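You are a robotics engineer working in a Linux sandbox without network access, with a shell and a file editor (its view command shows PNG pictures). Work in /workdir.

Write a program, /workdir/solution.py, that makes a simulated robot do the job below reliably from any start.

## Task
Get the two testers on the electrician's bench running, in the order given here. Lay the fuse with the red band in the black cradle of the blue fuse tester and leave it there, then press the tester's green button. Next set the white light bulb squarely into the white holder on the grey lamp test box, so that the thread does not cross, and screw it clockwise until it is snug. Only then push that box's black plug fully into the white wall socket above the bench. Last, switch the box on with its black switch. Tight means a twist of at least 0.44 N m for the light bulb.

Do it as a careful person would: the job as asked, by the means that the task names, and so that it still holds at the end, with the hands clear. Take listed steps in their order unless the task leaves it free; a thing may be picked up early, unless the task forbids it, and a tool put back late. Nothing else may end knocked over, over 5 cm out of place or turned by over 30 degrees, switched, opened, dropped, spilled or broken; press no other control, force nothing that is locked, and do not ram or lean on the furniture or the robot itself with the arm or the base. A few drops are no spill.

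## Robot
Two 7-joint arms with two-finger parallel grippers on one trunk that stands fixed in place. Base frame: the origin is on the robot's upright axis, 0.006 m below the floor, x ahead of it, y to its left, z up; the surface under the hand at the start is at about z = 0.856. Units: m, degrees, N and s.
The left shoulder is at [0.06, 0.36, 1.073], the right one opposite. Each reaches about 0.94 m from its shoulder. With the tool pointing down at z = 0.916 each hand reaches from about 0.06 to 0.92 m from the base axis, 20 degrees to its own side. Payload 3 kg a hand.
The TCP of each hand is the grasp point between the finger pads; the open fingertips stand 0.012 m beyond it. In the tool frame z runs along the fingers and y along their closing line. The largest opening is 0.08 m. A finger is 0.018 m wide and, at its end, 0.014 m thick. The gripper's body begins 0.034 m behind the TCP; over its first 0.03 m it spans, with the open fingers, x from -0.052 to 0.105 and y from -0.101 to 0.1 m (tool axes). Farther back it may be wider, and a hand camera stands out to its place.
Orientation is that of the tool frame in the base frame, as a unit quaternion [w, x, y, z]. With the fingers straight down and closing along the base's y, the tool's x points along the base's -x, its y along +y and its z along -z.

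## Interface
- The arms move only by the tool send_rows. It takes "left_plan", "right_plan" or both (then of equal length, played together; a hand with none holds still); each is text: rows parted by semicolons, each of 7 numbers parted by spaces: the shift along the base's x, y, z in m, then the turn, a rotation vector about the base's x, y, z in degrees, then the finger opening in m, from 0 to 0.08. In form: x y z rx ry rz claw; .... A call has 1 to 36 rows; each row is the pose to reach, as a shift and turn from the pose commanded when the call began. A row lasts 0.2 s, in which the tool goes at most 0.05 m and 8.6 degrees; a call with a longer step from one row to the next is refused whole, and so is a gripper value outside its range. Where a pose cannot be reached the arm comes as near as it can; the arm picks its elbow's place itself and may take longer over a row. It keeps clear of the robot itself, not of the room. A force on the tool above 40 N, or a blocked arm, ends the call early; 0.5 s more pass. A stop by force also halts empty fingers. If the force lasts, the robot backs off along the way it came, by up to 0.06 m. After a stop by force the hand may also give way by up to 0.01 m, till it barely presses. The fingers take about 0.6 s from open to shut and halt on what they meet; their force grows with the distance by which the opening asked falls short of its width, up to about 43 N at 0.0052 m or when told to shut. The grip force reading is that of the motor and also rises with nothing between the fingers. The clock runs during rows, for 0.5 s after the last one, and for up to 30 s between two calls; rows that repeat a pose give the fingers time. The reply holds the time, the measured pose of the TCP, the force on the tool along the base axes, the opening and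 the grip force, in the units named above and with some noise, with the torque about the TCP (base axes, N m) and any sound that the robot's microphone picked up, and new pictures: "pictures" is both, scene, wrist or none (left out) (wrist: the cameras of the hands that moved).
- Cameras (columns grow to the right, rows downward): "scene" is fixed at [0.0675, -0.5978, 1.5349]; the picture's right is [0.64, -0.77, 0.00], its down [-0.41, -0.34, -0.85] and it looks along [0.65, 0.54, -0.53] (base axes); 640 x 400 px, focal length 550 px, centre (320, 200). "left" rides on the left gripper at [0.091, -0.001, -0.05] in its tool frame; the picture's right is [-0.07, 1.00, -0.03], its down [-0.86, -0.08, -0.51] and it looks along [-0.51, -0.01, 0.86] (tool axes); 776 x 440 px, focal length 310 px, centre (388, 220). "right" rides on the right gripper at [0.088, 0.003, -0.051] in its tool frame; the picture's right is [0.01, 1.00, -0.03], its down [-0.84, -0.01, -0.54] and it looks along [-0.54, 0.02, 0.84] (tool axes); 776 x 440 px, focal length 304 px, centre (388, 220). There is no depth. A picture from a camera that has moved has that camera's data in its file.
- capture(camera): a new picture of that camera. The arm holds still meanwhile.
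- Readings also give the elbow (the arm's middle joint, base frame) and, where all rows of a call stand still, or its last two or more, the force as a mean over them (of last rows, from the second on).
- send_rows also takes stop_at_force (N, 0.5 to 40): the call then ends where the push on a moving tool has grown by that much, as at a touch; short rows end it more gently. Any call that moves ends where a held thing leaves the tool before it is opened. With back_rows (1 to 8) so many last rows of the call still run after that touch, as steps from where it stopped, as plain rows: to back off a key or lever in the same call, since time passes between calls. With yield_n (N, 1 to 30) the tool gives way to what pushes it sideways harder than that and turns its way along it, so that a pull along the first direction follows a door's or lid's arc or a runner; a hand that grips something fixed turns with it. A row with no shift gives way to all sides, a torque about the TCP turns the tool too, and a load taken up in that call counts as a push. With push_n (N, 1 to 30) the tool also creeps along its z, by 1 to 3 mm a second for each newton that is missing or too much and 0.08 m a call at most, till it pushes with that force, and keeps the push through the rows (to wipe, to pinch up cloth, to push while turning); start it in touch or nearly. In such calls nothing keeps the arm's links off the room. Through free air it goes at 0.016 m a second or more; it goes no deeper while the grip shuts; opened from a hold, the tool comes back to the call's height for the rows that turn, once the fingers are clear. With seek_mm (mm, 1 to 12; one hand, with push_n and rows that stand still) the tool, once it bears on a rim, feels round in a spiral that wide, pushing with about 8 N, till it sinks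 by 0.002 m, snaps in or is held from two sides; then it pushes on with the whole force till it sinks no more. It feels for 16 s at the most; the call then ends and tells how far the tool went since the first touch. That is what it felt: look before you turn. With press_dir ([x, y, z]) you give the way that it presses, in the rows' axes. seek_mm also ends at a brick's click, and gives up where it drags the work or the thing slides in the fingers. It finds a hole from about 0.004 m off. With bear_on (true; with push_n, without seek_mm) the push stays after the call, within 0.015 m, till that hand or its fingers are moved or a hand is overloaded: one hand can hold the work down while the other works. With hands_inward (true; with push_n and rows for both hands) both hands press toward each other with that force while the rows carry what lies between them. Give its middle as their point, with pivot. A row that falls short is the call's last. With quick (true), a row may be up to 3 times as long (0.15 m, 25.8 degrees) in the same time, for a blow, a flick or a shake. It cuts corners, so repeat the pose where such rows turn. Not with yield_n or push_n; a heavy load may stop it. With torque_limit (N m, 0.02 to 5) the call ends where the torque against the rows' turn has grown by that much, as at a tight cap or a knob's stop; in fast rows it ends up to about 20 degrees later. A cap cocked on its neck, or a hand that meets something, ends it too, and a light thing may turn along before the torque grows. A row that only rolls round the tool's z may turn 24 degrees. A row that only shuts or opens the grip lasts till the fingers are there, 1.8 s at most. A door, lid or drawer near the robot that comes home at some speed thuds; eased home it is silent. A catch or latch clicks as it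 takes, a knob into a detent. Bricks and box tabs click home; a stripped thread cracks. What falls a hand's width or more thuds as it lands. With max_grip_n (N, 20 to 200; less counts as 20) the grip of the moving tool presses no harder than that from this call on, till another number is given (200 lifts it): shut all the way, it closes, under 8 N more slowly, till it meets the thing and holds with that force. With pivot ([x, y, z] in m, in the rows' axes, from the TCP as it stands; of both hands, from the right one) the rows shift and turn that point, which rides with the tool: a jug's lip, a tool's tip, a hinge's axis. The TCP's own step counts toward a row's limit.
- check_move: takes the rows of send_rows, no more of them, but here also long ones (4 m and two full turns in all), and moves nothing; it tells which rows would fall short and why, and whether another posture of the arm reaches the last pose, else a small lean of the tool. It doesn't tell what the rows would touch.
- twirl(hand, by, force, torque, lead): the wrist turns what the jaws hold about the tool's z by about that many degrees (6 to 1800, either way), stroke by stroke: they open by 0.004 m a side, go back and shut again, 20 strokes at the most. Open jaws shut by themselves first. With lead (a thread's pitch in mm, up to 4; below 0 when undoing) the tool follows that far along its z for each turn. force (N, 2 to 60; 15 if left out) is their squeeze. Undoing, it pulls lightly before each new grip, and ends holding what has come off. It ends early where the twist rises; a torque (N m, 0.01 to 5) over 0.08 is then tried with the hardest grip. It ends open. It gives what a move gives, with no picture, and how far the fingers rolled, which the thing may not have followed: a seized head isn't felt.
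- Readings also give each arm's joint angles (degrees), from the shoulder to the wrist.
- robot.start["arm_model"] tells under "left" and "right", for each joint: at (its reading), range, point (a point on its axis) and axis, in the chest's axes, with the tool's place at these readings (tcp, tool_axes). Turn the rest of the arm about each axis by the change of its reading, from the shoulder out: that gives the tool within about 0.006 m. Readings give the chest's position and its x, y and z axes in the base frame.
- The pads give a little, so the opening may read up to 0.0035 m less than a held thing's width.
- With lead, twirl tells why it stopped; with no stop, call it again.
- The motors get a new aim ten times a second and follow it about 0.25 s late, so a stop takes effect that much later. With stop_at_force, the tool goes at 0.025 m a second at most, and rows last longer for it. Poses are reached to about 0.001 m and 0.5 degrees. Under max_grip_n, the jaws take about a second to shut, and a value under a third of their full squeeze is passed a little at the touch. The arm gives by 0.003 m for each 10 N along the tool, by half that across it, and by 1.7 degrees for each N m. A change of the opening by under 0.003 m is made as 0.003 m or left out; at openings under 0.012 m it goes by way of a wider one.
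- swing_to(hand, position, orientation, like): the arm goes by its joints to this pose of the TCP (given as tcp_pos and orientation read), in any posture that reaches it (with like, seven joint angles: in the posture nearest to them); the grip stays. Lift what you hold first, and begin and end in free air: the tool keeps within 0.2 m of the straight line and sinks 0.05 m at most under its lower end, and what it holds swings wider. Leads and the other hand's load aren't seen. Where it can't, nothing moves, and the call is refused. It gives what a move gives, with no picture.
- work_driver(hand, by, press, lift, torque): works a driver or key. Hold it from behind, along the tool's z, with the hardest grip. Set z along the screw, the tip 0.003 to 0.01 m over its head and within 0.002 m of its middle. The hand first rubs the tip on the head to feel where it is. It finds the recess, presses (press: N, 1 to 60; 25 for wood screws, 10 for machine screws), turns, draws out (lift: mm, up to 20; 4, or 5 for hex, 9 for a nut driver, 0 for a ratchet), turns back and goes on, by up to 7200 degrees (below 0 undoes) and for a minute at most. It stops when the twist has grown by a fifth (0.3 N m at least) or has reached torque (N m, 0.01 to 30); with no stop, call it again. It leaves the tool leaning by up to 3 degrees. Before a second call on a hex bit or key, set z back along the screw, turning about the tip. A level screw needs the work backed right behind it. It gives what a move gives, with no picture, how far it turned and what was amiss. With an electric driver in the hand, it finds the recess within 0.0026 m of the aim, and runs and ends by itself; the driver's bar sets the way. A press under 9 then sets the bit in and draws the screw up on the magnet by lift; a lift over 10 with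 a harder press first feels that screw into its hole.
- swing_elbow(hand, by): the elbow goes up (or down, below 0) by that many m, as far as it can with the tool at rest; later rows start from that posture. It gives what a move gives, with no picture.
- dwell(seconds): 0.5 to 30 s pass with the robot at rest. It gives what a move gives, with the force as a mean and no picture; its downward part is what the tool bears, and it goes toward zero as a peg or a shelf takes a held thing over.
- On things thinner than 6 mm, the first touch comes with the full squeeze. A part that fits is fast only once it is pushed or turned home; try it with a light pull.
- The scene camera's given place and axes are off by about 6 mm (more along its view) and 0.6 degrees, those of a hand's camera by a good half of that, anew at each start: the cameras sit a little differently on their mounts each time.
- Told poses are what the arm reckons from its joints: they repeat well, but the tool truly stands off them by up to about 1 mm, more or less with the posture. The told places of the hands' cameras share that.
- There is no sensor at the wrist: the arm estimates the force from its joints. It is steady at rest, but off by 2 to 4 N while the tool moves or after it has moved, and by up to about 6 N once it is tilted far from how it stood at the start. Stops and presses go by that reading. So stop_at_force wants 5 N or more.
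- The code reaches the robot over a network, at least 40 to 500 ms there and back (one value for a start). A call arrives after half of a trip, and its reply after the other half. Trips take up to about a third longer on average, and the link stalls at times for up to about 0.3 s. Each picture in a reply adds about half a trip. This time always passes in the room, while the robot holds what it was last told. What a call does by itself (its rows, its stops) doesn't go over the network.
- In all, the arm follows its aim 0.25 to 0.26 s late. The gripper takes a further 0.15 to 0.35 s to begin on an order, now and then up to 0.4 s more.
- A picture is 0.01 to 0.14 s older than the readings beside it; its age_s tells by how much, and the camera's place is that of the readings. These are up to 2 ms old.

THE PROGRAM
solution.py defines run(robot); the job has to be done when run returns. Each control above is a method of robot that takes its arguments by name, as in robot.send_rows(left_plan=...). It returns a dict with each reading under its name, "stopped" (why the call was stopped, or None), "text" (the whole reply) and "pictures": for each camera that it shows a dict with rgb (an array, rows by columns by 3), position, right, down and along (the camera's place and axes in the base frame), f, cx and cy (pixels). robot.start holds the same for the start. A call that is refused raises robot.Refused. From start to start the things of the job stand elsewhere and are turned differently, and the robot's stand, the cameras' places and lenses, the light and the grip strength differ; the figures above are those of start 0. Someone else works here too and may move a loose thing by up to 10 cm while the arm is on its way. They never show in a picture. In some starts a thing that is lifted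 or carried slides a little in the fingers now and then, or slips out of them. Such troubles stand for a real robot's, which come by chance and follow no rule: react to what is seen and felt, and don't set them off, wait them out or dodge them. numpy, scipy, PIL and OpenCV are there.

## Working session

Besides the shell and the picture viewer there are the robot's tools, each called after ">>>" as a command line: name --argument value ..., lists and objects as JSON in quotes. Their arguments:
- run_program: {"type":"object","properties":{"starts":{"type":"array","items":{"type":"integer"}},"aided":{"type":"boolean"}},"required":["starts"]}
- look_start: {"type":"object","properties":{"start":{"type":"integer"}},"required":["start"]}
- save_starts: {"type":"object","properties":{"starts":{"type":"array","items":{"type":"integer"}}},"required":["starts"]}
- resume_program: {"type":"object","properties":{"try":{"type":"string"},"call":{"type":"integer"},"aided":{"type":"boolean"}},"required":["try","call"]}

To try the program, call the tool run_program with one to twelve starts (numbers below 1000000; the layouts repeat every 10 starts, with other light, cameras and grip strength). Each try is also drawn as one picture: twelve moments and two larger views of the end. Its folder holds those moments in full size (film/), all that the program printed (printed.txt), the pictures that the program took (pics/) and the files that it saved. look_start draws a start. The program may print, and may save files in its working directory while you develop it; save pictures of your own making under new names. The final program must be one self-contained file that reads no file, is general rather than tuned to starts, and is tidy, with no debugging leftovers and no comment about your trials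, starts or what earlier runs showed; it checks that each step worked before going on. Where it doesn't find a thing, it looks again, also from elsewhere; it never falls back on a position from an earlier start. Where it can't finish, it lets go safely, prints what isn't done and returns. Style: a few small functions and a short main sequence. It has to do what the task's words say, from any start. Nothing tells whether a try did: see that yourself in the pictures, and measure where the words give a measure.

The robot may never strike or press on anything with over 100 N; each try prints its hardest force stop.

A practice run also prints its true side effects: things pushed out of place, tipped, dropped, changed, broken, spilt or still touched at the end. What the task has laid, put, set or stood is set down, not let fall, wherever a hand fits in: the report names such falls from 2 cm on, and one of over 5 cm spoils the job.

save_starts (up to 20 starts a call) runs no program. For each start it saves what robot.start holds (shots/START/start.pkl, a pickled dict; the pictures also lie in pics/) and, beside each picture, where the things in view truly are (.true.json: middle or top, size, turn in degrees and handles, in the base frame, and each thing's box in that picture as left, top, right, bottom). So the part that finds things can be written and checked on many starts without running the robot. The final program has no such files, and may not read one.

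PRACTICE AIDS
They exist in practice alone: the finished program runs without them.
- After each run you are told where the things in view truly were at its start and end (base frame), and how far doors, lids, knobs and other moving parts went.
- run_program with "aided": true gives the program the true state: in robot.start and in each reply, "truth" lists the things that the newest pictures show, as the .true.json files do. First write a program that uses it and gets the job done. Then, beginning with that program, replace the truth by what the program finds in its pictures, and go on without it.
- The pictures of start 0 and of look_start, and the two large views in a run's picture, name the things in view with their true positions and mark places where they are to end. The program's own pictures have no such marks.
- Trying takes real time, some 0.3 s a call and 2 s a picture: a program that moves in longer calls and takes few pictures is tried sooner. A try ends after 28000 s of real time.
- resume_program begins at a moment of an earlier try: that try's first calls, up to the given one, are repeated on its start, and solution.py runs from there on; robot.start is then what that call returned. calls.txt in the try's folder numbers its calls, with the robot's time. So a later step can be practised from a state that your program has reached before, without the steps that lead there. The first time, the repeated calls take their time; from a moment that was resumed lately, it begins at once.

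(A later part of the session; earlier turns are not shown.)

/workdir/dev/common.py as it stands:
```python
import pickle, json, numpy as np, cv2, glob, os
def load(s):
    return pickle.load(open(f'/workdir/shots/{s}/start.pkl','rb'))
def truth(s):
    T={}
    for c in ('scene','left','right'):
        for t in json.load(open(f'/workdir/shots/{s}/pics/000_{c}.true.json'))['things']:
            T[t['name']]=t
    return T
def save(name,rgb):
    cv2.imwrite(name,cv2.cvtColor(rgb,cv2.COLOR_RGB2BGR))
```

View /tmp/m0.png

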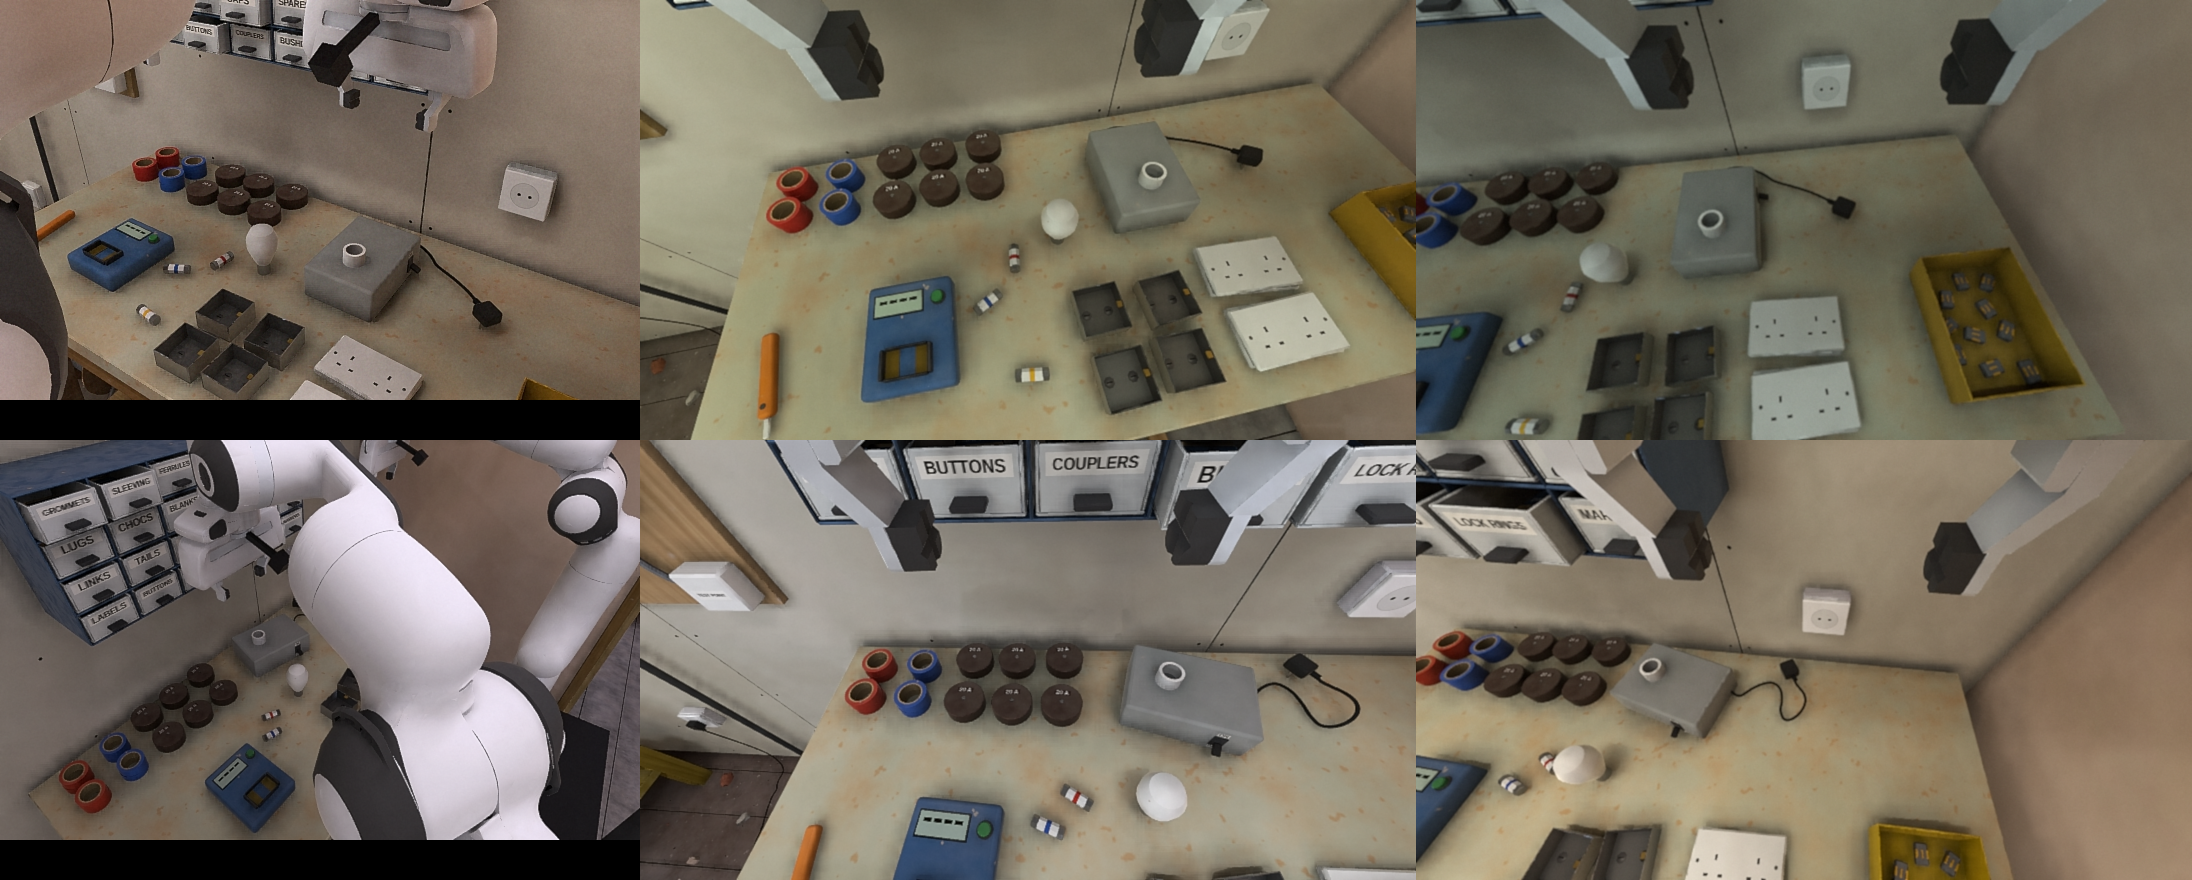

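View /tmp/m1.png

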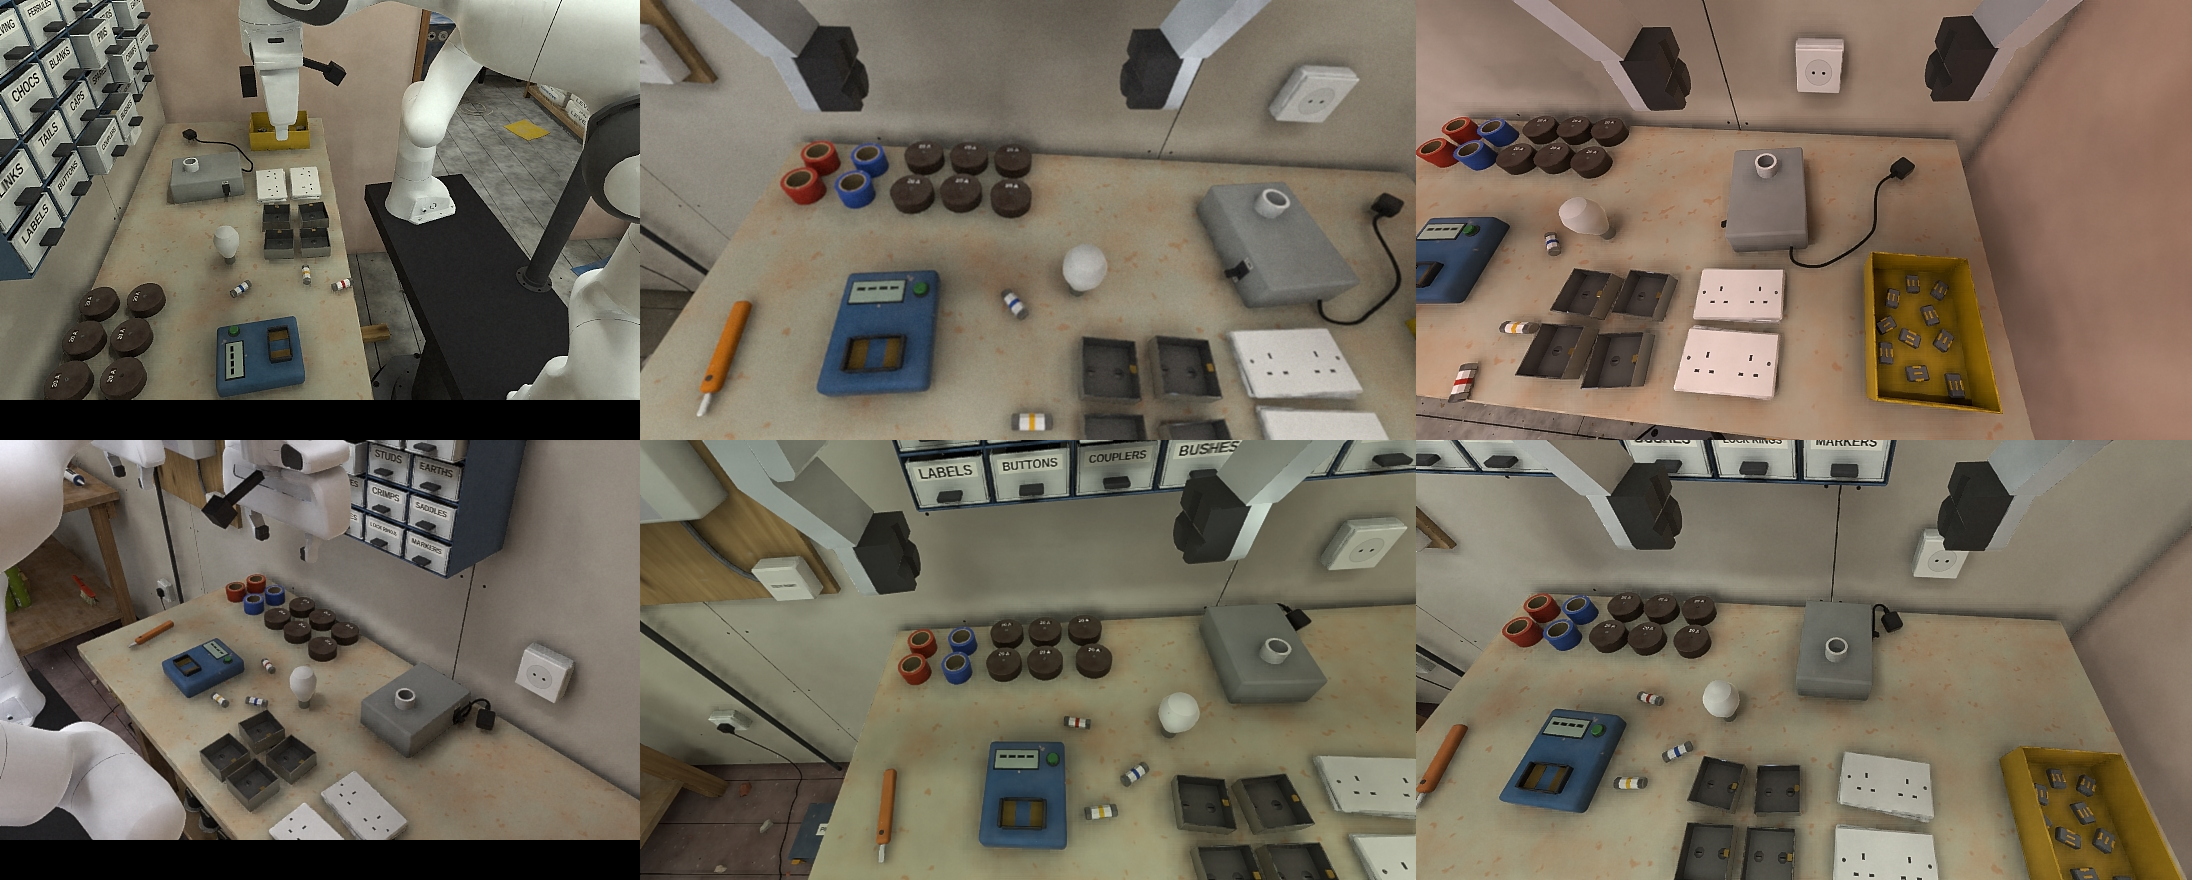

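View /tmp/m2.png

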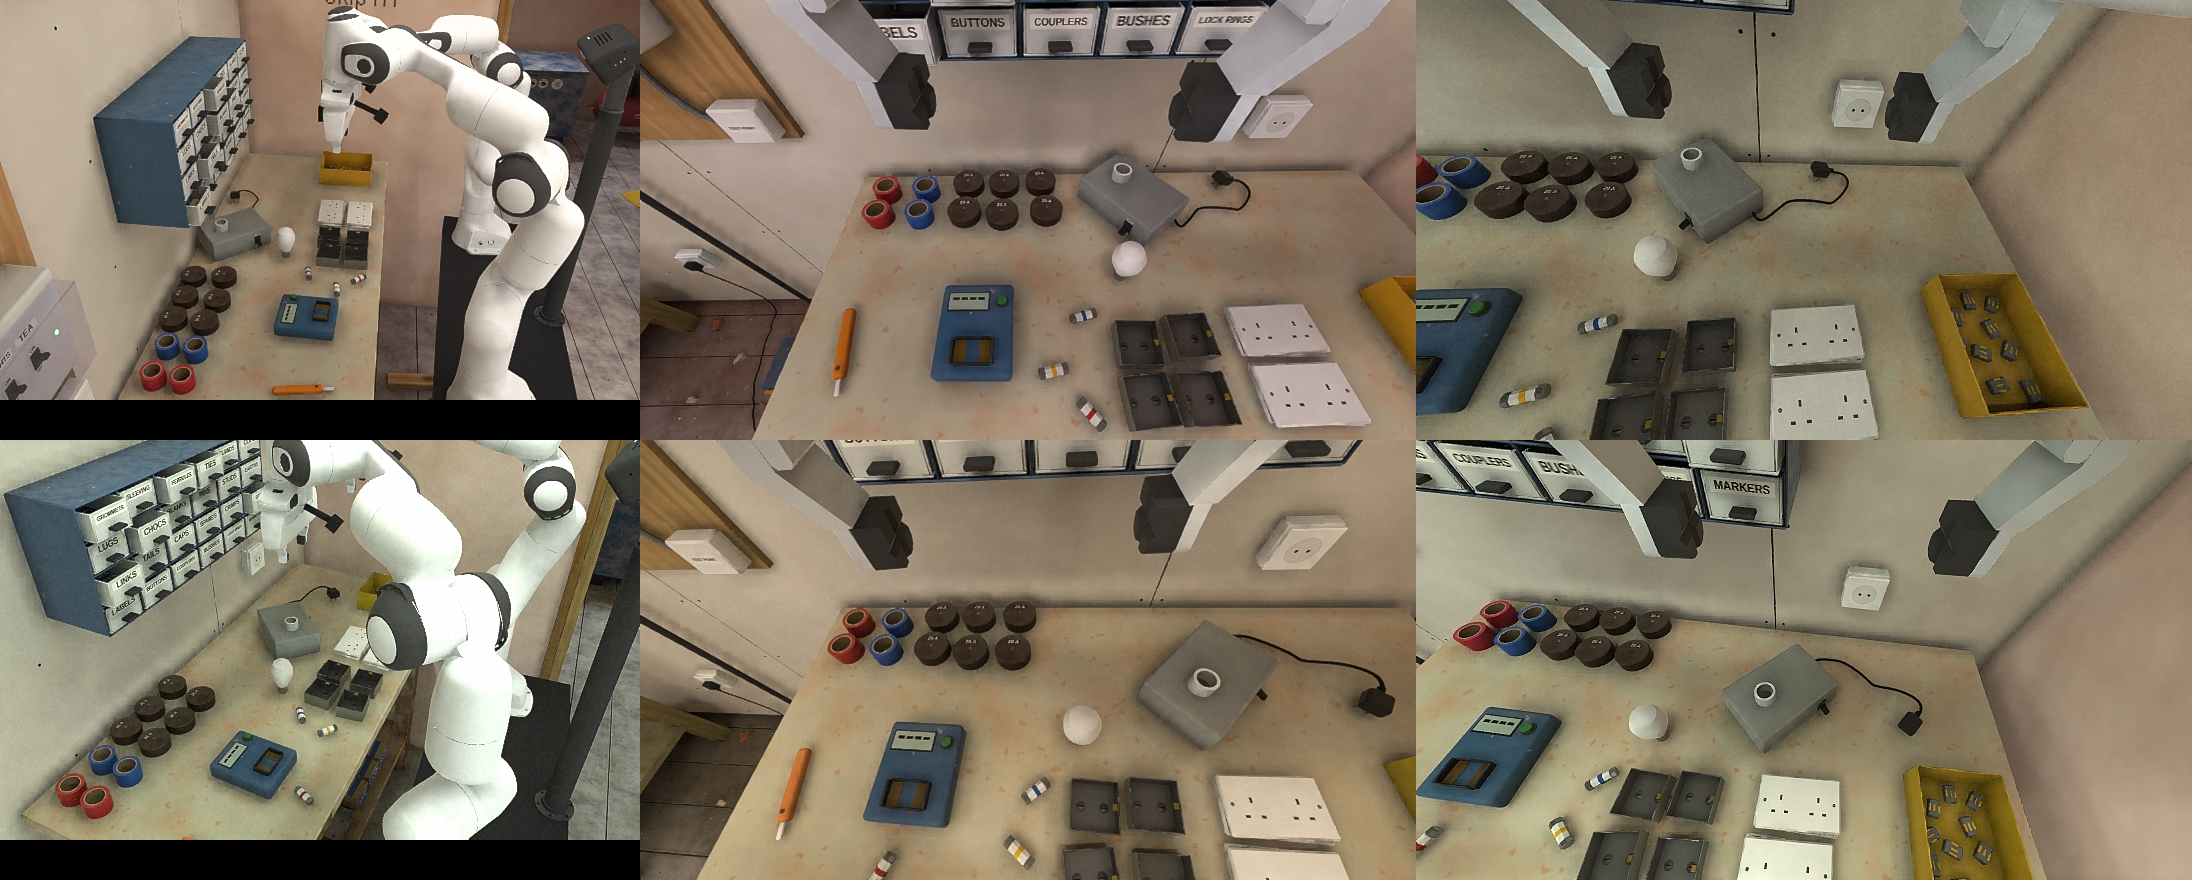

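View /tmp/m3.png

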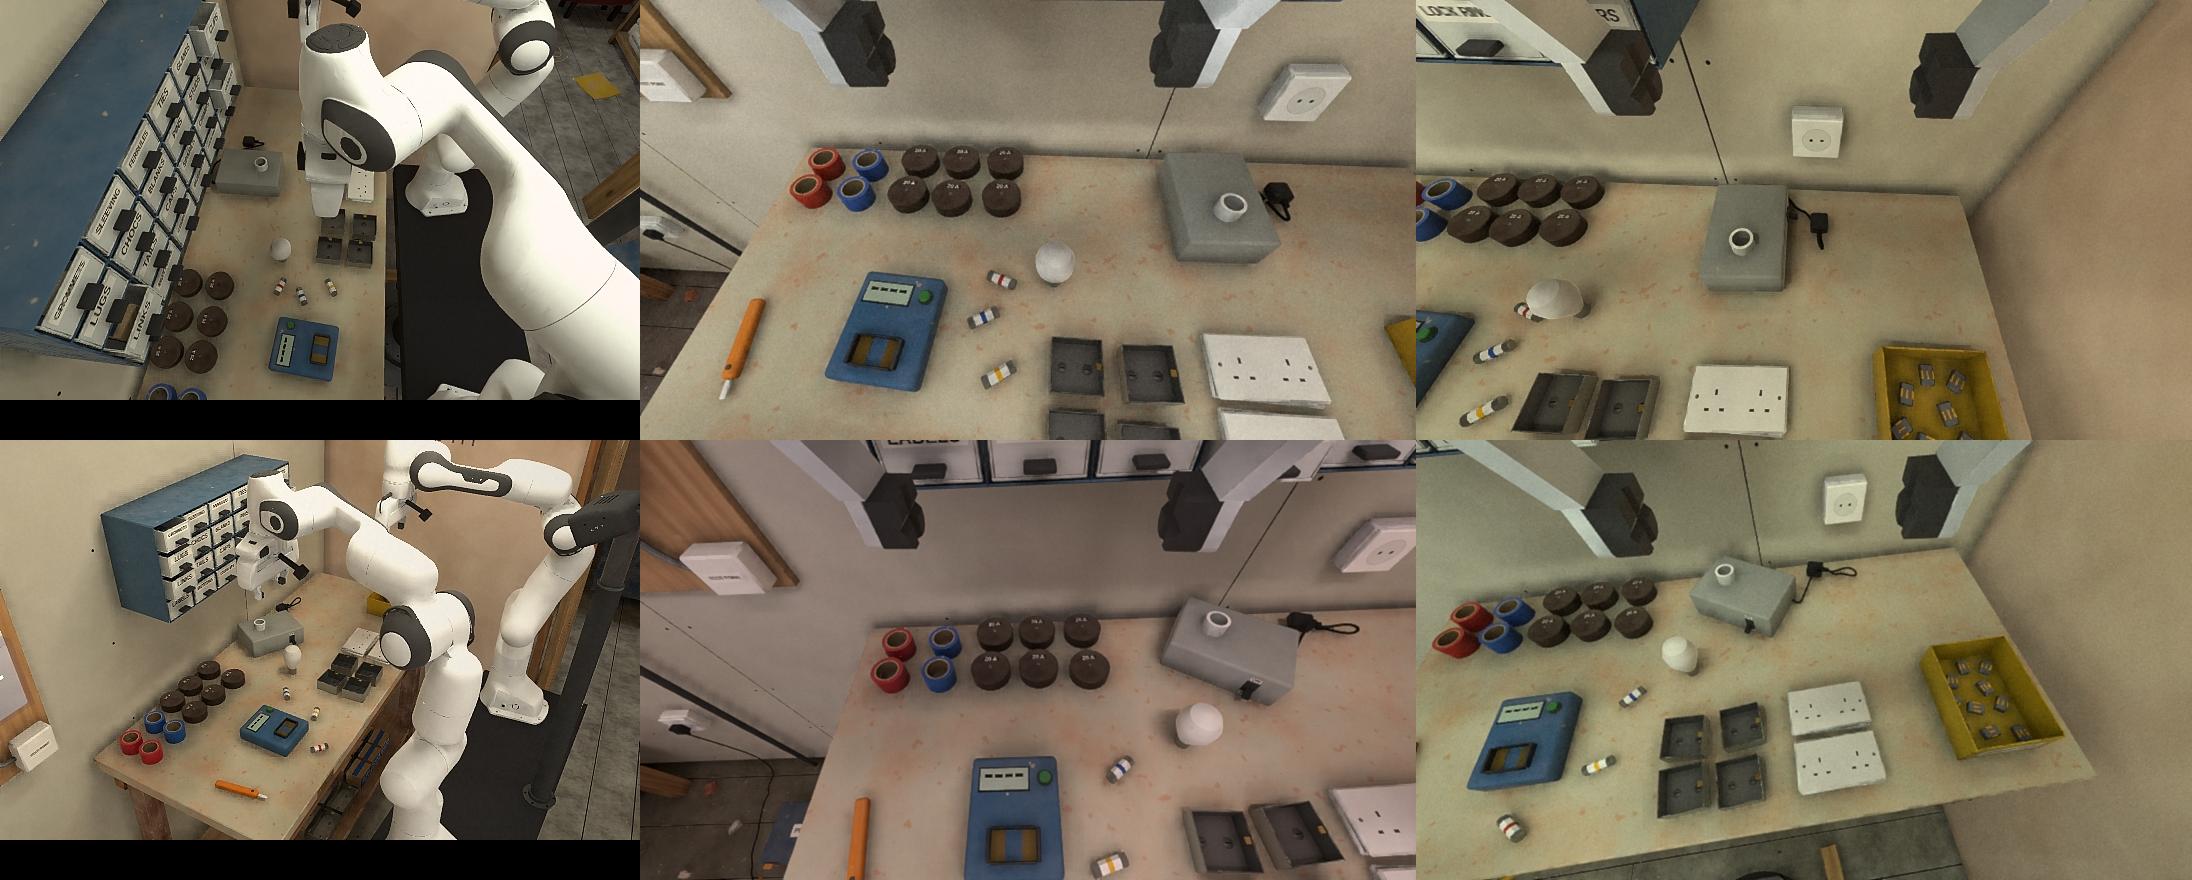

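View /tmp/m4.png

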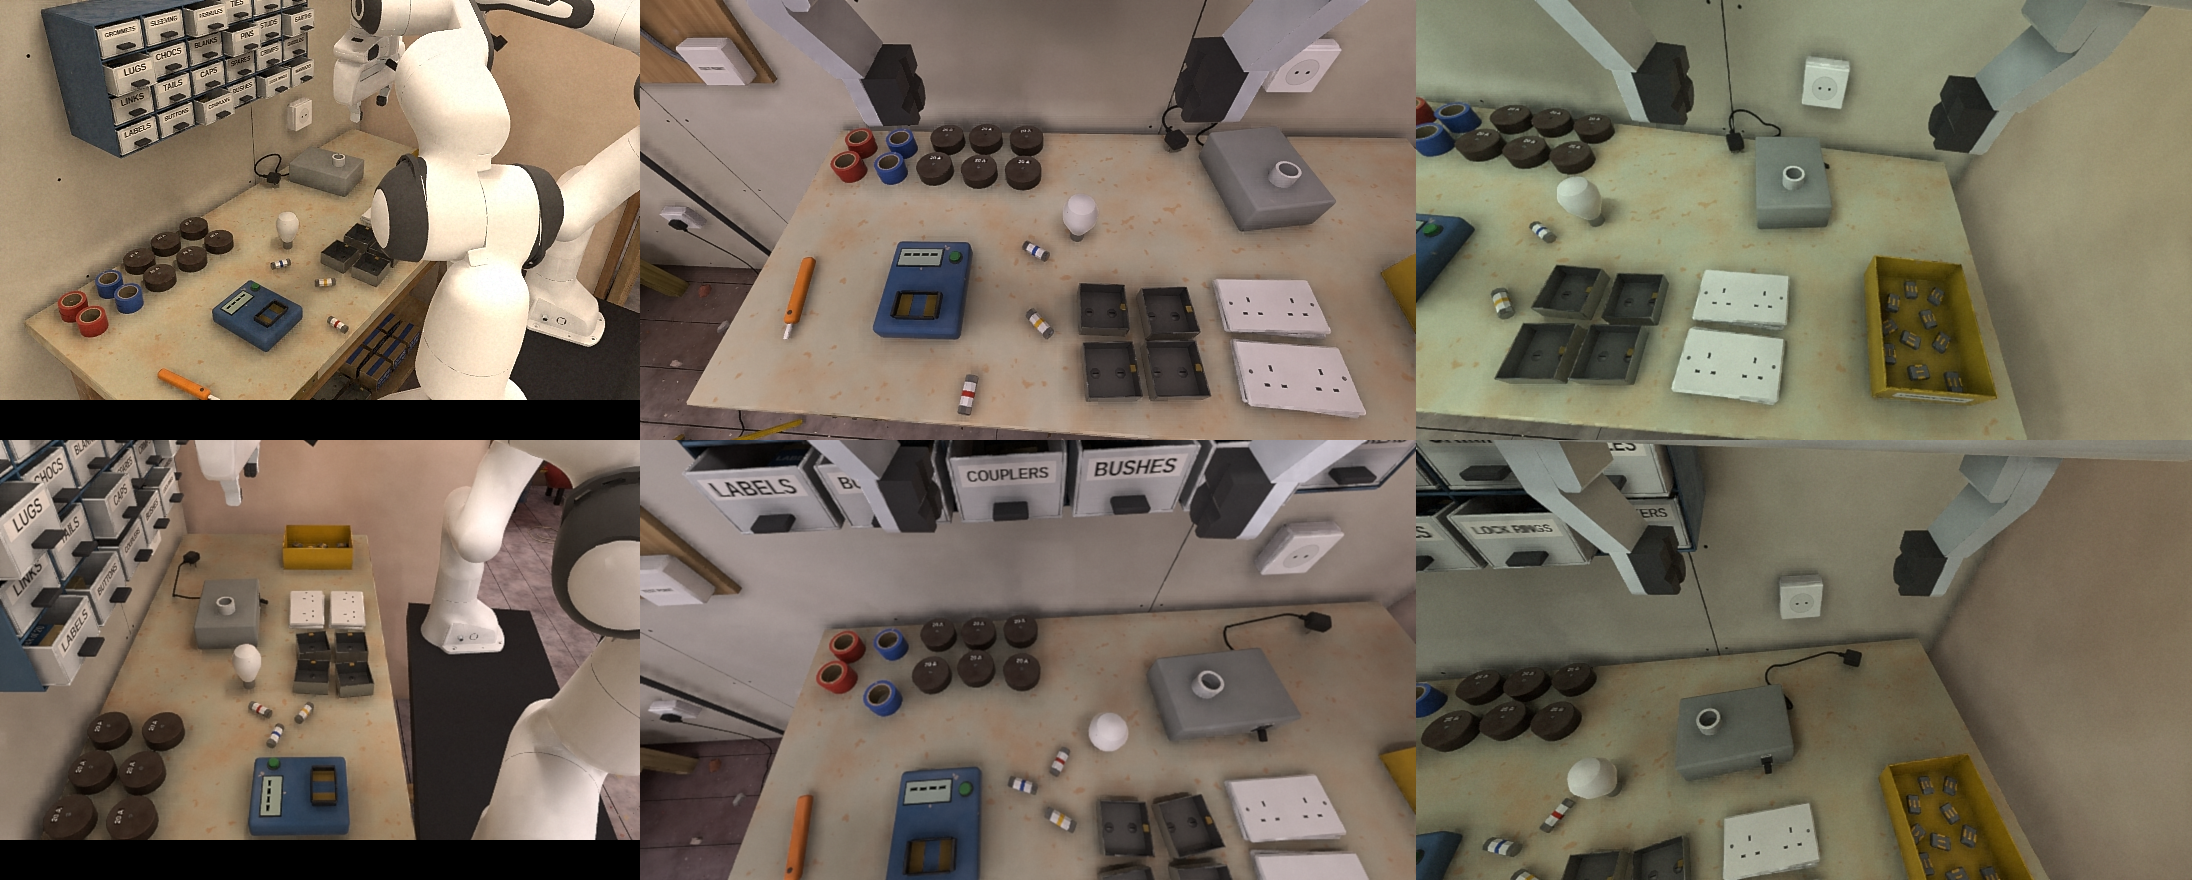

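>>> look_start --start 4

```text
t: 0.0
left_tcp_pos: [0.455, 0.1689, 1.3523]
left_orientation: [0.0, -0.001, 1.0, 0.0]
left_contact_force: [0.0, 0.0, 0.0]
left_moment: [0.0, 0.0, 0.0]
left_gripper_width: 0.0801
left_grasp_force: 0.0
left_joint angles: [13.6, -16.3, 9.5, 94.1, 2.7, 101.9, 23.4]
left_elbow: [0.046, 0.349, 1.3989]
right_tcp_pos: [0.5272, -0.1918, 1.2836]
right_orientation: [0.0, 0.0, 1.0, 0.0]
right_contact_force: [0.0, 0.0, 0.0]
right_moment: [0.0, 0.0, 0.0]
right_gripper_width: 0.0801
right_grasp_force: 0.1
right_joint angles: [13.2, -10.0, 5.8, 98.5, 1.0, 91.4, 19.0]
right_elbow: [0.083, -0.346, 1.3981]
chest position: [-0.0, -0.0001, 1.0729]
chest axes: [[1.0, 0.0, 0.0], [0.0, 1.0, 0.0], [0.0, 0.0, 1.0]]
pictures: runs/002_start4/pics/000_scene.png, runs/002_start4/pics/000_right.png, runs/002_start4/pics/000_left.png
```

View /workdir/runs/002_start4/pics/000_right.png

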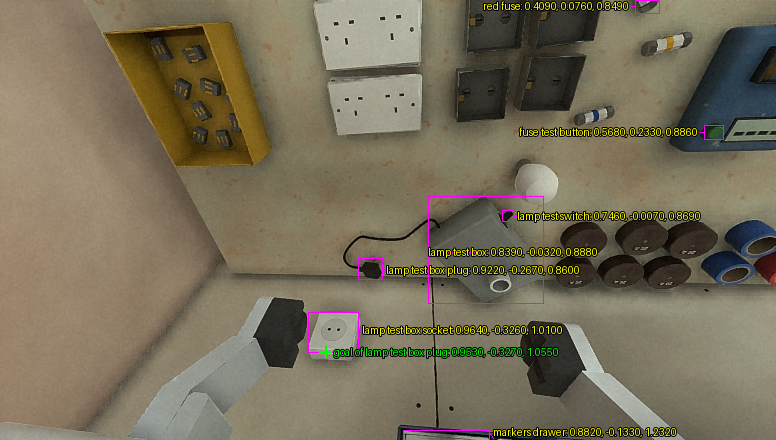

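```bash
cd /workdir/dev; cat >> common.py <<'E'
def ray(p,u,v):
    d=np.array(p['along'])+np.array(p['right'])*(u-p['cx'])/p['f']+np.array(p['down'])*(v-p['cy'])/p['f']
    return d/np.linalg.norm(d)
def onz(p,u,v,z):
    d=ray(p,u,v); o=np.array(p['position']); return o+d*(z-o[2])/d[2]
def proj(p,X):
    d=np.asarray(X)-p['position']; z=d@np.array(p['along'])
    return np.stack([p['cx']+p['f']*(d@np.array(p['right']))/z,p['cy']+p['f']*(d@np.array(p['down']))/z],-1)
def tri(obs):
    A=np.zeros((3,3));b=np.zeros(3)
    for p,u,v in obs:
        d=ray(p,u,v);M=np.eye(3)-np.outer(d,d);A+=M;b+=M@p['position']
    return np.linalg.solve(A,b)
def Rz(a):
    a=np.radians(a);c,s=np.cos(a),np.sin(a);return np.array([[c,-s,0],[s,c,0],[0,0,1]])
np.set_printoptions(precision=4,suppress=True,linewidth=200)
E
python3 -c "
from common import *
np.set_printoptions(precision=3)
for s in range(10):
    T={}
    for k in (s+10,s): T.update(truth(k))
    so=T['lamp test box socket']; yaw=so['yaw']+90; R=Rz(yaw); z0=T['lamp test box']['foot_top_z'][0]
    o=np.array(so['centre']); o[2]=z0
    f=lambda p:(np.array(p)-o)@R
    b=T['lamp test box']; Rb=Rz(b['yaw'])
    print(s,'yaw',yaw,'sock',so['centre'],'base',f([0,0,z0])[:2],'box',f(b['centre'])[:2],b['yaw']-yaw,'plug',f(T['lamp test box plug']['centre'])[:2],T['lamp test box plug']['yaw']-yaw,'cradle',f(T['fuse cradle']['top']),T['fuse cradle']['yaw']-yaw,'fuse',f(T['red fuse']['centre'])[:2])
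    if 'lamp test switch' in T:
        sw=T['lamp test switch']; print('     sw',(np.array(sw['pivot'])-b['centre'])@Rb,(np.array(sw['handles'][0])-b['centre'])@Rb, np.array(sw['axis'])@Rb)
    for n in ('markers drawer','labels drawer'):
        if n in T: print('     ',n,f(T[n]['handles'][0]),T[n]['now'])
"

```

```text
0 yaw 7.0 sock [0.96, -0.334, 1.026] base [-0.912  0.449] box [-0.185  0.224] 0.0 plug [-0.186 -0.011] 145.0 cradle [-0.432  0.656  0.042] -91.0 fuse [-0.295  0.481]
     sw [ 0.049 -0.07  -0.013] [ 0.049 -0.089 -0.021] [-0.996  0.011  0.   ]
      markers drawer [-0.156  0.2    0.39 ] -0.0
      labels drawer [-0.155  0.7    0.39 ] -0.0
1 yaw -2.0 sock [0.857, -0.409, 1.022] base [-0.871  0.379] box [-0.115  0.295] -105.0 plug [-0.039  0.068] -59.0 cradle [-0.424  0.664  0.041] -92.0 fuse [-0.285  0.486]
     sw [ 0.051 -0.07  -0.012] [ 0.051 -0.088 -0.021] [-1.003 -0.003  0.   ]
      markers drawer [-0.182  0.2    0.387] 0.0254
2 yaw -6.0 sock [0.872, -0.539, 1.018] base [-0.924  0.445] box [-0.207  0.08 ] -172.0 plug [-0.11  -0.185] -135.0 cradle [-0.418  0.657  0.042] -84.0 fuse [-0.561  0.495]
     sw [ 0.051 -0.07  -0.013] [ 0.05  -0.088 -0.021] [-1.001 -0.005  0.   ]
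      markers drawer [-0.182  0.199  0.383] 0.0253
3 yaw -3.0 sock [0.774, -0.659, 1.025] base [-0.807  0.618] box [-0.128  0.189] -1.0 plug [-0.043  0.068] 116.0 cradle [-0.425  0.642  0.041] -92.0 fuse [-0.258  0.545]
     sw [ 0.049 -0.071 -0.012] [ 0.049 -0.089 -0.02 ] [-1.002  0.     0.   ]
      markers drawer [-0.156  0.201  0.39 ] -0.0
4 yaw 5.0 sock [0.964, -0.326, 1.01] base [-0.932  0.409] box [-0.099  0.304] -141.0 plug [-0.037  0.062] 14.0 cradle [-0.43   0.637  0.042] -90.0 fuse [-0.518  0.449]
     sw [ 0.05  -0.071 -0.013] [ 0.05  -0.088 -0.021] [-0.997  0.004  0.   ]
      markers drawer [-0.156  0.199  0.39 ] -0.0
5 yaw -4.0 sock [0.835, -0.441, 1.012] base [-0.864  0.382] box [-0.197  0.151] -44.0 plug [-0.229 -0.12 ] 52.0 cradle [-0.415  0.649  0.042] -91.0 fuse [-0.516  0.673]
     sw [ 0.05  -0.07  -0.013] [ 0.05  -0.088 -0.021] [-0.998 -0.003  0.   ]
      markers drawer [-0.156  0.2    0.402] -0.0
6 yaw -2.0 sock [0.8, -0.43, 1.023] base [-0.815  0.402] box [-0.13   0.121] 2.0 plug [-0.093 -0.013] -88.0 cradle [-0.417  0.643  0.041] -93.0 fuse [-0.286  0.484]
     sw [ 0.05  -0.07  -0.012] [ 0.05  -0.088 -0.021] [-1.  0.  0.]
      markers drawer [-0.156  0.2    0.39 ] -0.0
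7 yaw 5.0 sock [0.963, -0.324, 1.012] base [-0.931  0.407] box [-0.1    0.244] -122.0 plug [-0.04  0.07] -18.0 cradle [-0.411  0.65   0.041] -91.0 fuse [-0.514  0.642]
     sw [ 0.051 -0.069 -0.012] [ 0.051 -0.087 -0.021] [-0.997 -0.003  0.   ]
      markers drawer [-0.18   0.201  0.404] 0.0253
8 yaw -2.0 sock [0.922, -0.467, 1.025] base [-0.938  0.435] box [-0.142  0.049] 10.0 plug [-0.037  0.184] 115.0 cradle [-0.435  0.646  0.042] -88.0 fuse [-0.548  0.554]
     sw [-0.05  -0.054 -0.014] [-0.049 -0.072 -0.022] [-0.998  0.009  0.   ]
9 yaw 6.0 sock [0.847, -0.318, 1.02] base [-0.809  0.405] box [-0.209  0.151] -86.0 plug [-0.057 -0.121] 155.0 cradle [-0.44   0.643  0.042] -89.0 fuse [-0.312  0.445]
     sw [ 0.05  -0.07  -0.013] [ 0.049 -0.088 -0.021] [-1.004  0.004  0.   ]
```

>>> save_starts --starts '[28,38,48,58,21,31,24,34,27,37,23,33,26,36,1020,1022,500025,999999,777774,123457]'

```text
shots/28: start.pkl, pics/000_scene.true.json, pics/000_right.true.json, pics/000_left.true.json
shots/38: start.pkl, pics/000_scene.true.json, pics/000_right.true.json, pics/000_left.true.json
shots/48: start.pkl, pics/000_scene.true.json, pics/000_right.true.json, pics/000_left.true.json
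shots/58: start.pkl, pics/000_scene.true.json, pics/000_right.true.json, pics/000_left.true.json
shots/21: start.pkl, pics/000_scene.true.json, pics/000_right.true.json, pics/000_left.true.json
shots/31: start.pkl, pics/000_scene.true.json, pics/000_right.true.json, pics/000_left.true.json
shots/24: start.pkl, pics/000_scene.true.json, pics/000_right.true.json, pics/000_left.true.json
shots/34: start.pkl, pics/000_scene.true.json, pics/000_right.true.json, pics/000_left.true.json
shots/27: start.pkl, pics/000_scene.true.json, pics/000_right.true.json, pics/000_left.true.json
shots/37: start.pkl, pics/000_scene.true.json, pics/000_right.true.json, pics/000_left.true.json
shots/23: start.pkl, pics/000_scene.true.json, pics/000_right.true.json, pics/000_left.true.json
shots/33: start.pkl, pics/000_scene.true.json, pics/000_right.true.json, pics/000_left.true.json
shots/26: start.pkl, pics/000_scene.true.json, pics/000_right.true.json, pics/000_left.true.json
shots/36: start.pkl, pics/000_scene.true.json, pics/000_right.true.json, pics/000_left.true.json
shots/1020: start.pkl, pics/000_scene.true.json, pics/000_right.true.json, pics/000_left.true.json
shots/1022: start.pkl, pics/000_scene.true.json, pics/000_right.true.json, pics/000_left.true.json
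shots/500025: start.pkl, pics/000_scene.true.json, pics/000_right.true.json, pics/000_left.true.json
shots/999999: start.pkl, pics/000_scene.true.json, pics/000_right.true.json, pics/000_left.true.json
shots/777774: start.pkl, pics/000_scene.true.json, pics/000_right.true.json, pics/000_left.true.json
shots/123457: start.pkl, pics/000_scene.true.json, pics/000_right.true.json, pics/000_left.true.json
```

```bash
cd /workdir/dev; python3 -c "
from common import *
np.set_printoptions(precision=3)
S=sorted([int(x) for x in os.listdir('/workdir/shots')],key=lambda s:(s%10,s))
for s in S:
    T=truth(s)
    if 'lamp test box socket' not in T: print(s,'no socket'); continue
    so=T['lamp test box socket']; yaw=so['yaw']+90; R=Rz(yaw); z0=T['lamp test box']['foot_top_z'][0]
    o=np.array(so['centre']); o[2]=z0
    f=lambda p:(np.array(p)-o)@R
    b=T['lamp test box']; Rb=Rz(b['yaw']); pl=T.get('lamp test box plug'); fu=T.get('red fuse')
    print(s,'yaw',yaw,'sock',so['centre'],'box',f(b['centre'])[:2],b['yaw']-yaw,'plug',pl and (f(pl['centre']),pl['yaw']-yaw,pl['tilt']),'fuse',fu and (f(fu['centre'])[:2],fu['yaw']))
"

```

```text
0 yaw 7.0 sock [0.96, -0.334, 1.026] box [-0.185  0.224] 0.0 plug (array([-0.186, -0.011,  0.022]), 145.0, 1) fuse (array([-0.295,  0.481]), 1.0)
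10 yaw 7.0 sock [0.96, -0.334, 1.022] box [-0.185  0.224] 0.0 plug (array([-0.186, -0.011,  0.022]), 145.0, 1) fuse (array([-0.295,  0.481]), 1.0)
1020 yaw 7.0 sock [0.96, -0.333, 1.018] box [-0.185  0.223] 0.0 plug (array([-0.185, -0.013,  0.022]), 145.0, 1) fuse (array([-0.296,  0.481]), 1.0)
1 yaw -2.0 sock [0.857, -0.409, 1.022] box [-0.115  0.295] -105.0 plug (array([-0.039,  0.068,  0.021]), -59.0, 1) fuse (array([-0.285,  0.486]), 59.0)
11 yaw -2.0 sock [0.857, -0.409, 1.019] box [-0.115  0.295] -105.0 plug (array([-0.038,  0.068,  0.022]), -59.0, 1) fuse (array([-0.285,  0.486]), 59.0)
21 yaw -2.0 sock [0.857, -0.409, 1.024] box [-0.115  0.295] -105.0 plug (array([-0.038,  0.068,  0.021]), -59.0, 1) fuse (array([-0.285,  0.486]), 59.0)
31 yaw -2.0 sock [0.857, -0.409, 1.021] box [-0.115  0.295] -105.0 plug (array([-0.038,  0.068,  0.022]), -59.0, 1) fuse (array([-0.285,  0.486]), 59.0)
2 yaw -6.0 sock [0.872, -0.539, 1.018] box [-0.207  0.08 ] -172.0 plug (array([-0.11 , -0.185,  0.022]), -135.0, 1) fuse (array([-0.561,  0.495]), -167.0)
12 yaw -6.0 sock [0.872, -0.539, 1.011] box [-0.207  0.08 ] -172.0 plug (array([-0.11 , -0.185,  0.021]), -135.0, 1) fuse (array([-0.561,  0.495]), -167.0)
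1022 yaw -6.0 sock [0.872, -0.539, 1.01] box [-0.207  0.08 ] -172.0 plug (array([-0.11 , -0.185,  0.022]), -135.0, 1) fuse (array([-0.561,  0.495]), -167.0)
3 yaw -3.0 sock [0.774, -0.659, 1.025] box [-0.128  0.189] -1.0 plug (array([-0.043,  0.068,  0.021]), 116.0, 14) fuse (array([-0.258,  0.545]), -105.0)
13 yaw -3.0 sock [0.835, -0.462, 1.014] box [-0.128  0.188] -1.0 plug (array([-0.042,  0.067,  0.021]), 116.0, 14) fuse (array([-0.258,  0.545]), -105.0)
23 yaw -3.0 sock [0.938, -0.418, 1.028] box [-0.128  0.188] -1.0 plug (array([-0.043,  0.067,  0.021]), 116.0, 14) fuse (array([-0.258,  0.545]), -105.0)
33 yaw -3.0 sock [0.835, -0.462, 1.028] box [-0.128  0.188] -1.0 plug (array([-0.042,  0.067,  0.021]), 116.0, 14) fuse (array([-0.258,  0.545]), -105.0)
4 yaw 5.0 sock [0.964, -0.326, 1.01] box [-0.099  0.304] -141.0 plug (array([-0.037,  0.062,  0.02 ]), 14.0, 21) fuse (array([-0.518,  0.449]), -133.0)
14 yaw 5.0 sock [0.914, -0.331, 1.027] box [-0.099  0.305] -141.0 plug (array([-0.036,  0.062,  0.02 ]), 14.0, 21) fuse (array([-0.517,  0.45 ]), -133.0)
24 yaw 5.0 sock [0.964, -0.326, 1.017] box [-0.099  0.304] -141.0 plug (array([-0.037,  0.062,  0.02 ]), 14.0, 21) fuse (array([-0.518,  0.449]), -133.0)
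34 yaw 5.0 sock [0.964, -0.326, 1.028] box [-0.099  0.304] -141.0 plug (array([-0.037,  0.062,  0.02 ]), 14.0, 21) fuse (array([-0.518,  0.449]), -133.0)
777774 yaw 5.0 sock [0.914, -0.33, 1.025] box [-0.099  0.304] -141.0 plug (array([-0.036,  0.061,  0.02 ]), 14.0, 21) fuse (array([-0.517,  0.449]), -133.0)
5 yaw -4.0 sock [0.835, -0.441, 1.012] box [-0.197  0.151] -44.0 plug (array([-0.229, -0.12 ,  0.022]), 52.0, 1) fuse (array([-0.516,  0.673]), 153.0)
15 yaw -4.0 sock [0.835, -0.441, 1.024] box [-0.197  0.151] -44.0 plug (array([-0.229, -0.12 ,  0.021]), 52.0, 1) fuse (array([-0.516,  0.673]), 153.0)
500025 yaw -4.0 sock [0.835, -0.441, 1.025] box [-0.197  0.151] -44.0 plug (array([-0.229, -0.12 ,  0.021]), 52.0, 1) fuse (array([-0.516,  0.673]), 153.0)
6 yaw -2.0 sock [0.8, -0.43, 1.023] box [-0.13   0.121] 2.0 plug (array([-0.093, -0.013,  0.021]), -88.0, 1) fuse (array([-0.286,  0.484]), 69.0)
16 yaw -2.0 sock [0.8, -0.43, 1.028] box [-0.13   0.121] 2.0 plug (array([-0.093, -0.013,  0.021]), -88.0, 1) fuse (array([-0.286,  0.484]), 69.0)
26 yaw -2.0 sock [0.8, -0.43, 1.029] box [-0.13   0.121] 2.0 plug (array([-0.093, -0.013,  0.022]), -88.0, 1) fuse (array([-0.286,  0.484]), 69.0)
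36 yaw -2.0 sock [0.8, -0.43, 1.027] box [-0.13   0.121] 2.0 plug (array([-0.093, -0.013,  0.021]), -88.0, 1) fuse (array([-0.286,  0.484]), 69.0)
7 yaw 5.0 sock [0.963, -0.324, 1.012] box [-0.1    0.244] -122.0 plug (array([-0.04 ,  0.07 ,  0.023]), -18.0, 9) fuse (array([-0.514,  0.642]), 54.0)
17 yaw 5.0 sock [0.963, -0.324, 1.026] box [-0.1    0.244] -122.0 plug (array([-0.04 ,  0.07 ,  0.022]), -18.0, 9) fuse (array([-0.514,  0.642]), 54.0)
27 yaw 5.0 sock [0.963, -0.323, 1.017] box [-0.1    0.243] -122.0 plug (array([-0.04 ,  0.069,  0.023]), -18.0, 9) fuse (array([-0.514,  0.641]), 54.0)
37 yaw 5.0 sock [0.963, -0.324, 1.024] box [-0.1    0.244] -122.0 plug (array([-0.04 ,  0.07 ,  0.023]), -18.0, 9) fuse (array([-0.514,  0.642]), 54.0)
123457 yaw 5.0 sock [0.963, -0.324, 1.024] box [-0.1    0.244] -122.0 plug (array([-0.04 ,  0.07 ,  0.023]), -18.0, 9) fuse (array([-0.514,  0.642]), 54.0)
8 yaw -2.0 sock [0.922, -0.467, 1.025] box [-0.142  0.049] 10.0 plug (array([-0.037,  0.184,  0.022]), 115.0, 1) fuse (array([-0.548,  0.554]), -7.0)
18 yaw -2.0 sock [0.822, -0.464, 1.024] box [-0.142  0.049] 9.0 plug (array([-0.037,  0.184,  0.022]), 115.0, 1) fuse (array([-0.548,  0.554]), -7.0)
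28 yaw -2.0 sock [0.922, -0.467, 1.025] box [-0.142  0.049] 10.0 plug (array([-0.037,  0.184,  0.021]), 115.0, 1) fuse (array([-0.548,  0.554]), -7.0)
38 yaw -2.0 sock [0.922, -0.468, 1.012] box [-0.142  0.049] 9.0 plug (array([-0.037,  0.185,  0.022]), 115.0, 1) fuse (array([-0.548,  0.555]), -7.0)
48 yaw -2.0 sock [0.922, -0.467, 1.025] box [-0.142  0.049] 10.0 plug (array([-0.037,  0.184,  0.021]), 115.0, 1) fuse (array([-0.548,  0.554]), -7.0)
58 yaw -2.0 sock [0.822, -0.464, 1.028] box [-0.142  0.049] 9.0 plug (array([-0.037,  0.184,  0.021]), 115.0, 1) fuse (array([-0.548,  0.554]), -7.0)
9 yaw 6.0 sock [0.847, -0.318, 1.02] box [-0.209  0.151] -86.0 plug (array([-0.057, -0.121,  0.022]), 155.0, 0) fuse (array([-0.312,  0.445]), -26.0)
19 yaw 6.0 sock [0.99, -0.251, 1.02] box [-0.208  0.151] -86.0 plug (array([-0.056, -0.121,  0.021]), 155.0, 0) fuse (array([-0.312,  0.444]), -26.0)
999999 yaw 6.0 sock [0.99, -0.251, 1.014] box [-0.208  0.151] -86.0 plug (array([-0.056, -0.121,  0.021]), 155.0, 0) fuse (array([-0.312,  0.444]), -26.0)
```

```bash
cd /workdir; cat > dev/base.py <<'E'
import numpy as np, cv2, pickle, time
from scipy.spatial.transform import Rotation as Rot
np.set_printoptions(precision=4,suppress=True,linewidth=200)
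def unit(v): v=np.asarray(v,float); return v/np.linalg.norm(v)
def rot(axis,deg): return Rot.from_rotvec(unit(axis)*np.radians(deg)).as_matrix()
X,Y,Z=np.eye(3)
DOWN=np.diag([-1.,1,-1])
LOG=[]
class Arm:
    def __init__(s,robot,side):
        s.robot,s.side=robot,side; s.take(robot.start); s.p,s.R=s.mp.copy(),s.mR.copy(); s.claw=min(0.08,s.width)
    def take(s,r):
        s.r=r; g=lambda k:r[f'{s.side}_{k}']
        s.mp=np.array(g('tcp_pos')); q=g('orientation'); s.mR=Rot.from_quat([*q[1:],q[0]]).as_matrix()
        s.F=np.array(g('contact_force')); s.M=np.array(g('moment')); s.width=g('gripper_width'); s.q=np.array(g('joint angles'))
        return r
    def show(s,tag=''):
        print(tag,s.side,'t',s.r['t'],'p',s.mp,'err',(s.mp-s.p)*1000,'rerr',np.degrees(Rot.from_matrix(s.mR@s.R.T).as_rotvec()).round(1),'F',s.F,'M',s.M,'w',s.width,'g',s.r[s.side+'_grasp_force'],'q',s.q,'stop',s.r['stopped'])
    def rows(s,poses,claw=None,**kw):
        if claw is not None: s.claw=claw
        txt=';'.join(' '.join(f'{x:.5f}' for x in [*(p-s.p),*np.degrees(Rot.from_matrix(R@s.R.T).as_rotvec()),s.claw]) for p,R in poses)
        r=s.take(s.robot.send_rows(**{s.side+'_plan':txt},**kw))
        if r['stopped'] or 'push_n' in kw or 'yield_n' in kw: s.p,s.R=s.mp.copy(),s.mR.copy()
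        else: s.p,s.R=poses[-1]
        return r
    def go(s,p=None,R=None,claw=None,step=0.04,turn=8,hold=0,**kw):
        p=s.p if p is None else np.array(p,float); R=s.R if R is None else R
        rv=Rot.from_matrix(R@s.R.T).as_rotvec()
        n=int(max(1,np.ceil(np.linalg.norm(p-s.p)/step),np.ceil(np.degrees(np.linalg.norm(rv))/turn)))
        P=[(s.p+(p-s.p)*k/n,Rot.from_rotvec(rv*k/n).as_matrix()@s.R) for k in range(1,n+1)]+[(p,R)]*hold
        for i in range(0,len(P),36):
            r=s.rows(P[i:i+36],claw,**kw)
            if r['stopped']: break
        return r
    def snap(s,tag,cam=None):
        cam=cam or s.side
        r=s.robot.capture(camera=cam); p=dict(r['pictures'][cam]); p.update(tag=tag,side=cam,tcp=s.mp,R=s.mR,width=s.width,truth=r.get('truth'))
        LOG.append(p); pickle.dump(LOG,open('log.pkl','wb')); return p
    def view(s,target,yaw,pitch,dist,**kw):
        """camera looks at target; pitch = tool lean forward from straight down"""
        R=rot(Z,yaw)@rot(Y,-pitch)@DOWN
        c=np.array(target)-dist*(R@unit([-0.45,0,0.89]))
        return s.go(c-R@[0.09,0,-0.05],R,**kw)
def things(r): return {t['name']:t for t in r['truth']} if isinstance(r['truth'],list) else r['truth']
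E
cat > dev/e1.py <<'E'
def run(robot):
    import os,sys
    print(os.getcwd(), os.path.exists('/workdir/dev'), [a for a in dir(robot) if not a.startswith('_')])
    print(type(robot.start['truth']), str(robot.start['truth'])[:300])
    L,R=Arm(robot,'left'),Arm(robot,'right')
    r=L.view([0.49,0.25,0.89],0,-25,0.22); print(r['text']); print(r.keys()); L.snap('tester'); print(robot.capture(camera='scene')['text'])
    L.view([0.451,0.264,0.89],0,0,0.13); L.show(); L.snap('cradle')
    L.view([0.451,0.264,0.89],-70,10,0.15); L.show(); L.snap('cradle2')
    L.view([0.609,0.108,0.865],0,-15,0.15); L.show(); L.snap('fuse')
    L.go(L.p+[0,0,0.15])
    L.view([0.62,0.01,0.91],-70,35,0.22); L.show(); L.snap('bulb')
    L.go([0.45,0.3,1.2],DOWN)
    R.view([0.777,-0.368,0.878],0,0,0.2); R.show(); R.snap('plug')
    R.view([0.777,-0.368,0.878],0,0,0.14); R.show(); R.snap('plug')
    R.view([0.777,-0.368,0.878],60,20,0.15); R.show(); R.snap('plug')
    R.view([0.777,-0.368,0.878],120,0,0.15); R.show(); R.snap('plug')
    R.view([0.808,-0.21,0.885],60,25,0.2); R.show(); R.snap('switch')
    R.go(R.p+[0,-0.05,0.05])
    R.view([0.96,-0.334,1.026],7,60,0.17); R.show(); R.snap('socket')
    R.go(R.p+[-0.2,0,0.05])
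    R.view([0.715,-0.138,0.95],10,10,0.15); R.show(); R.snap('holder')
    print(robot.check_move(right_plan='0.5 0 0 0 0 0 0.08; 0 0 0 0 -90 0 0.08'))
E
cat dev/base.py dev/e1.py > solution.py
```

```text
(no output)
```

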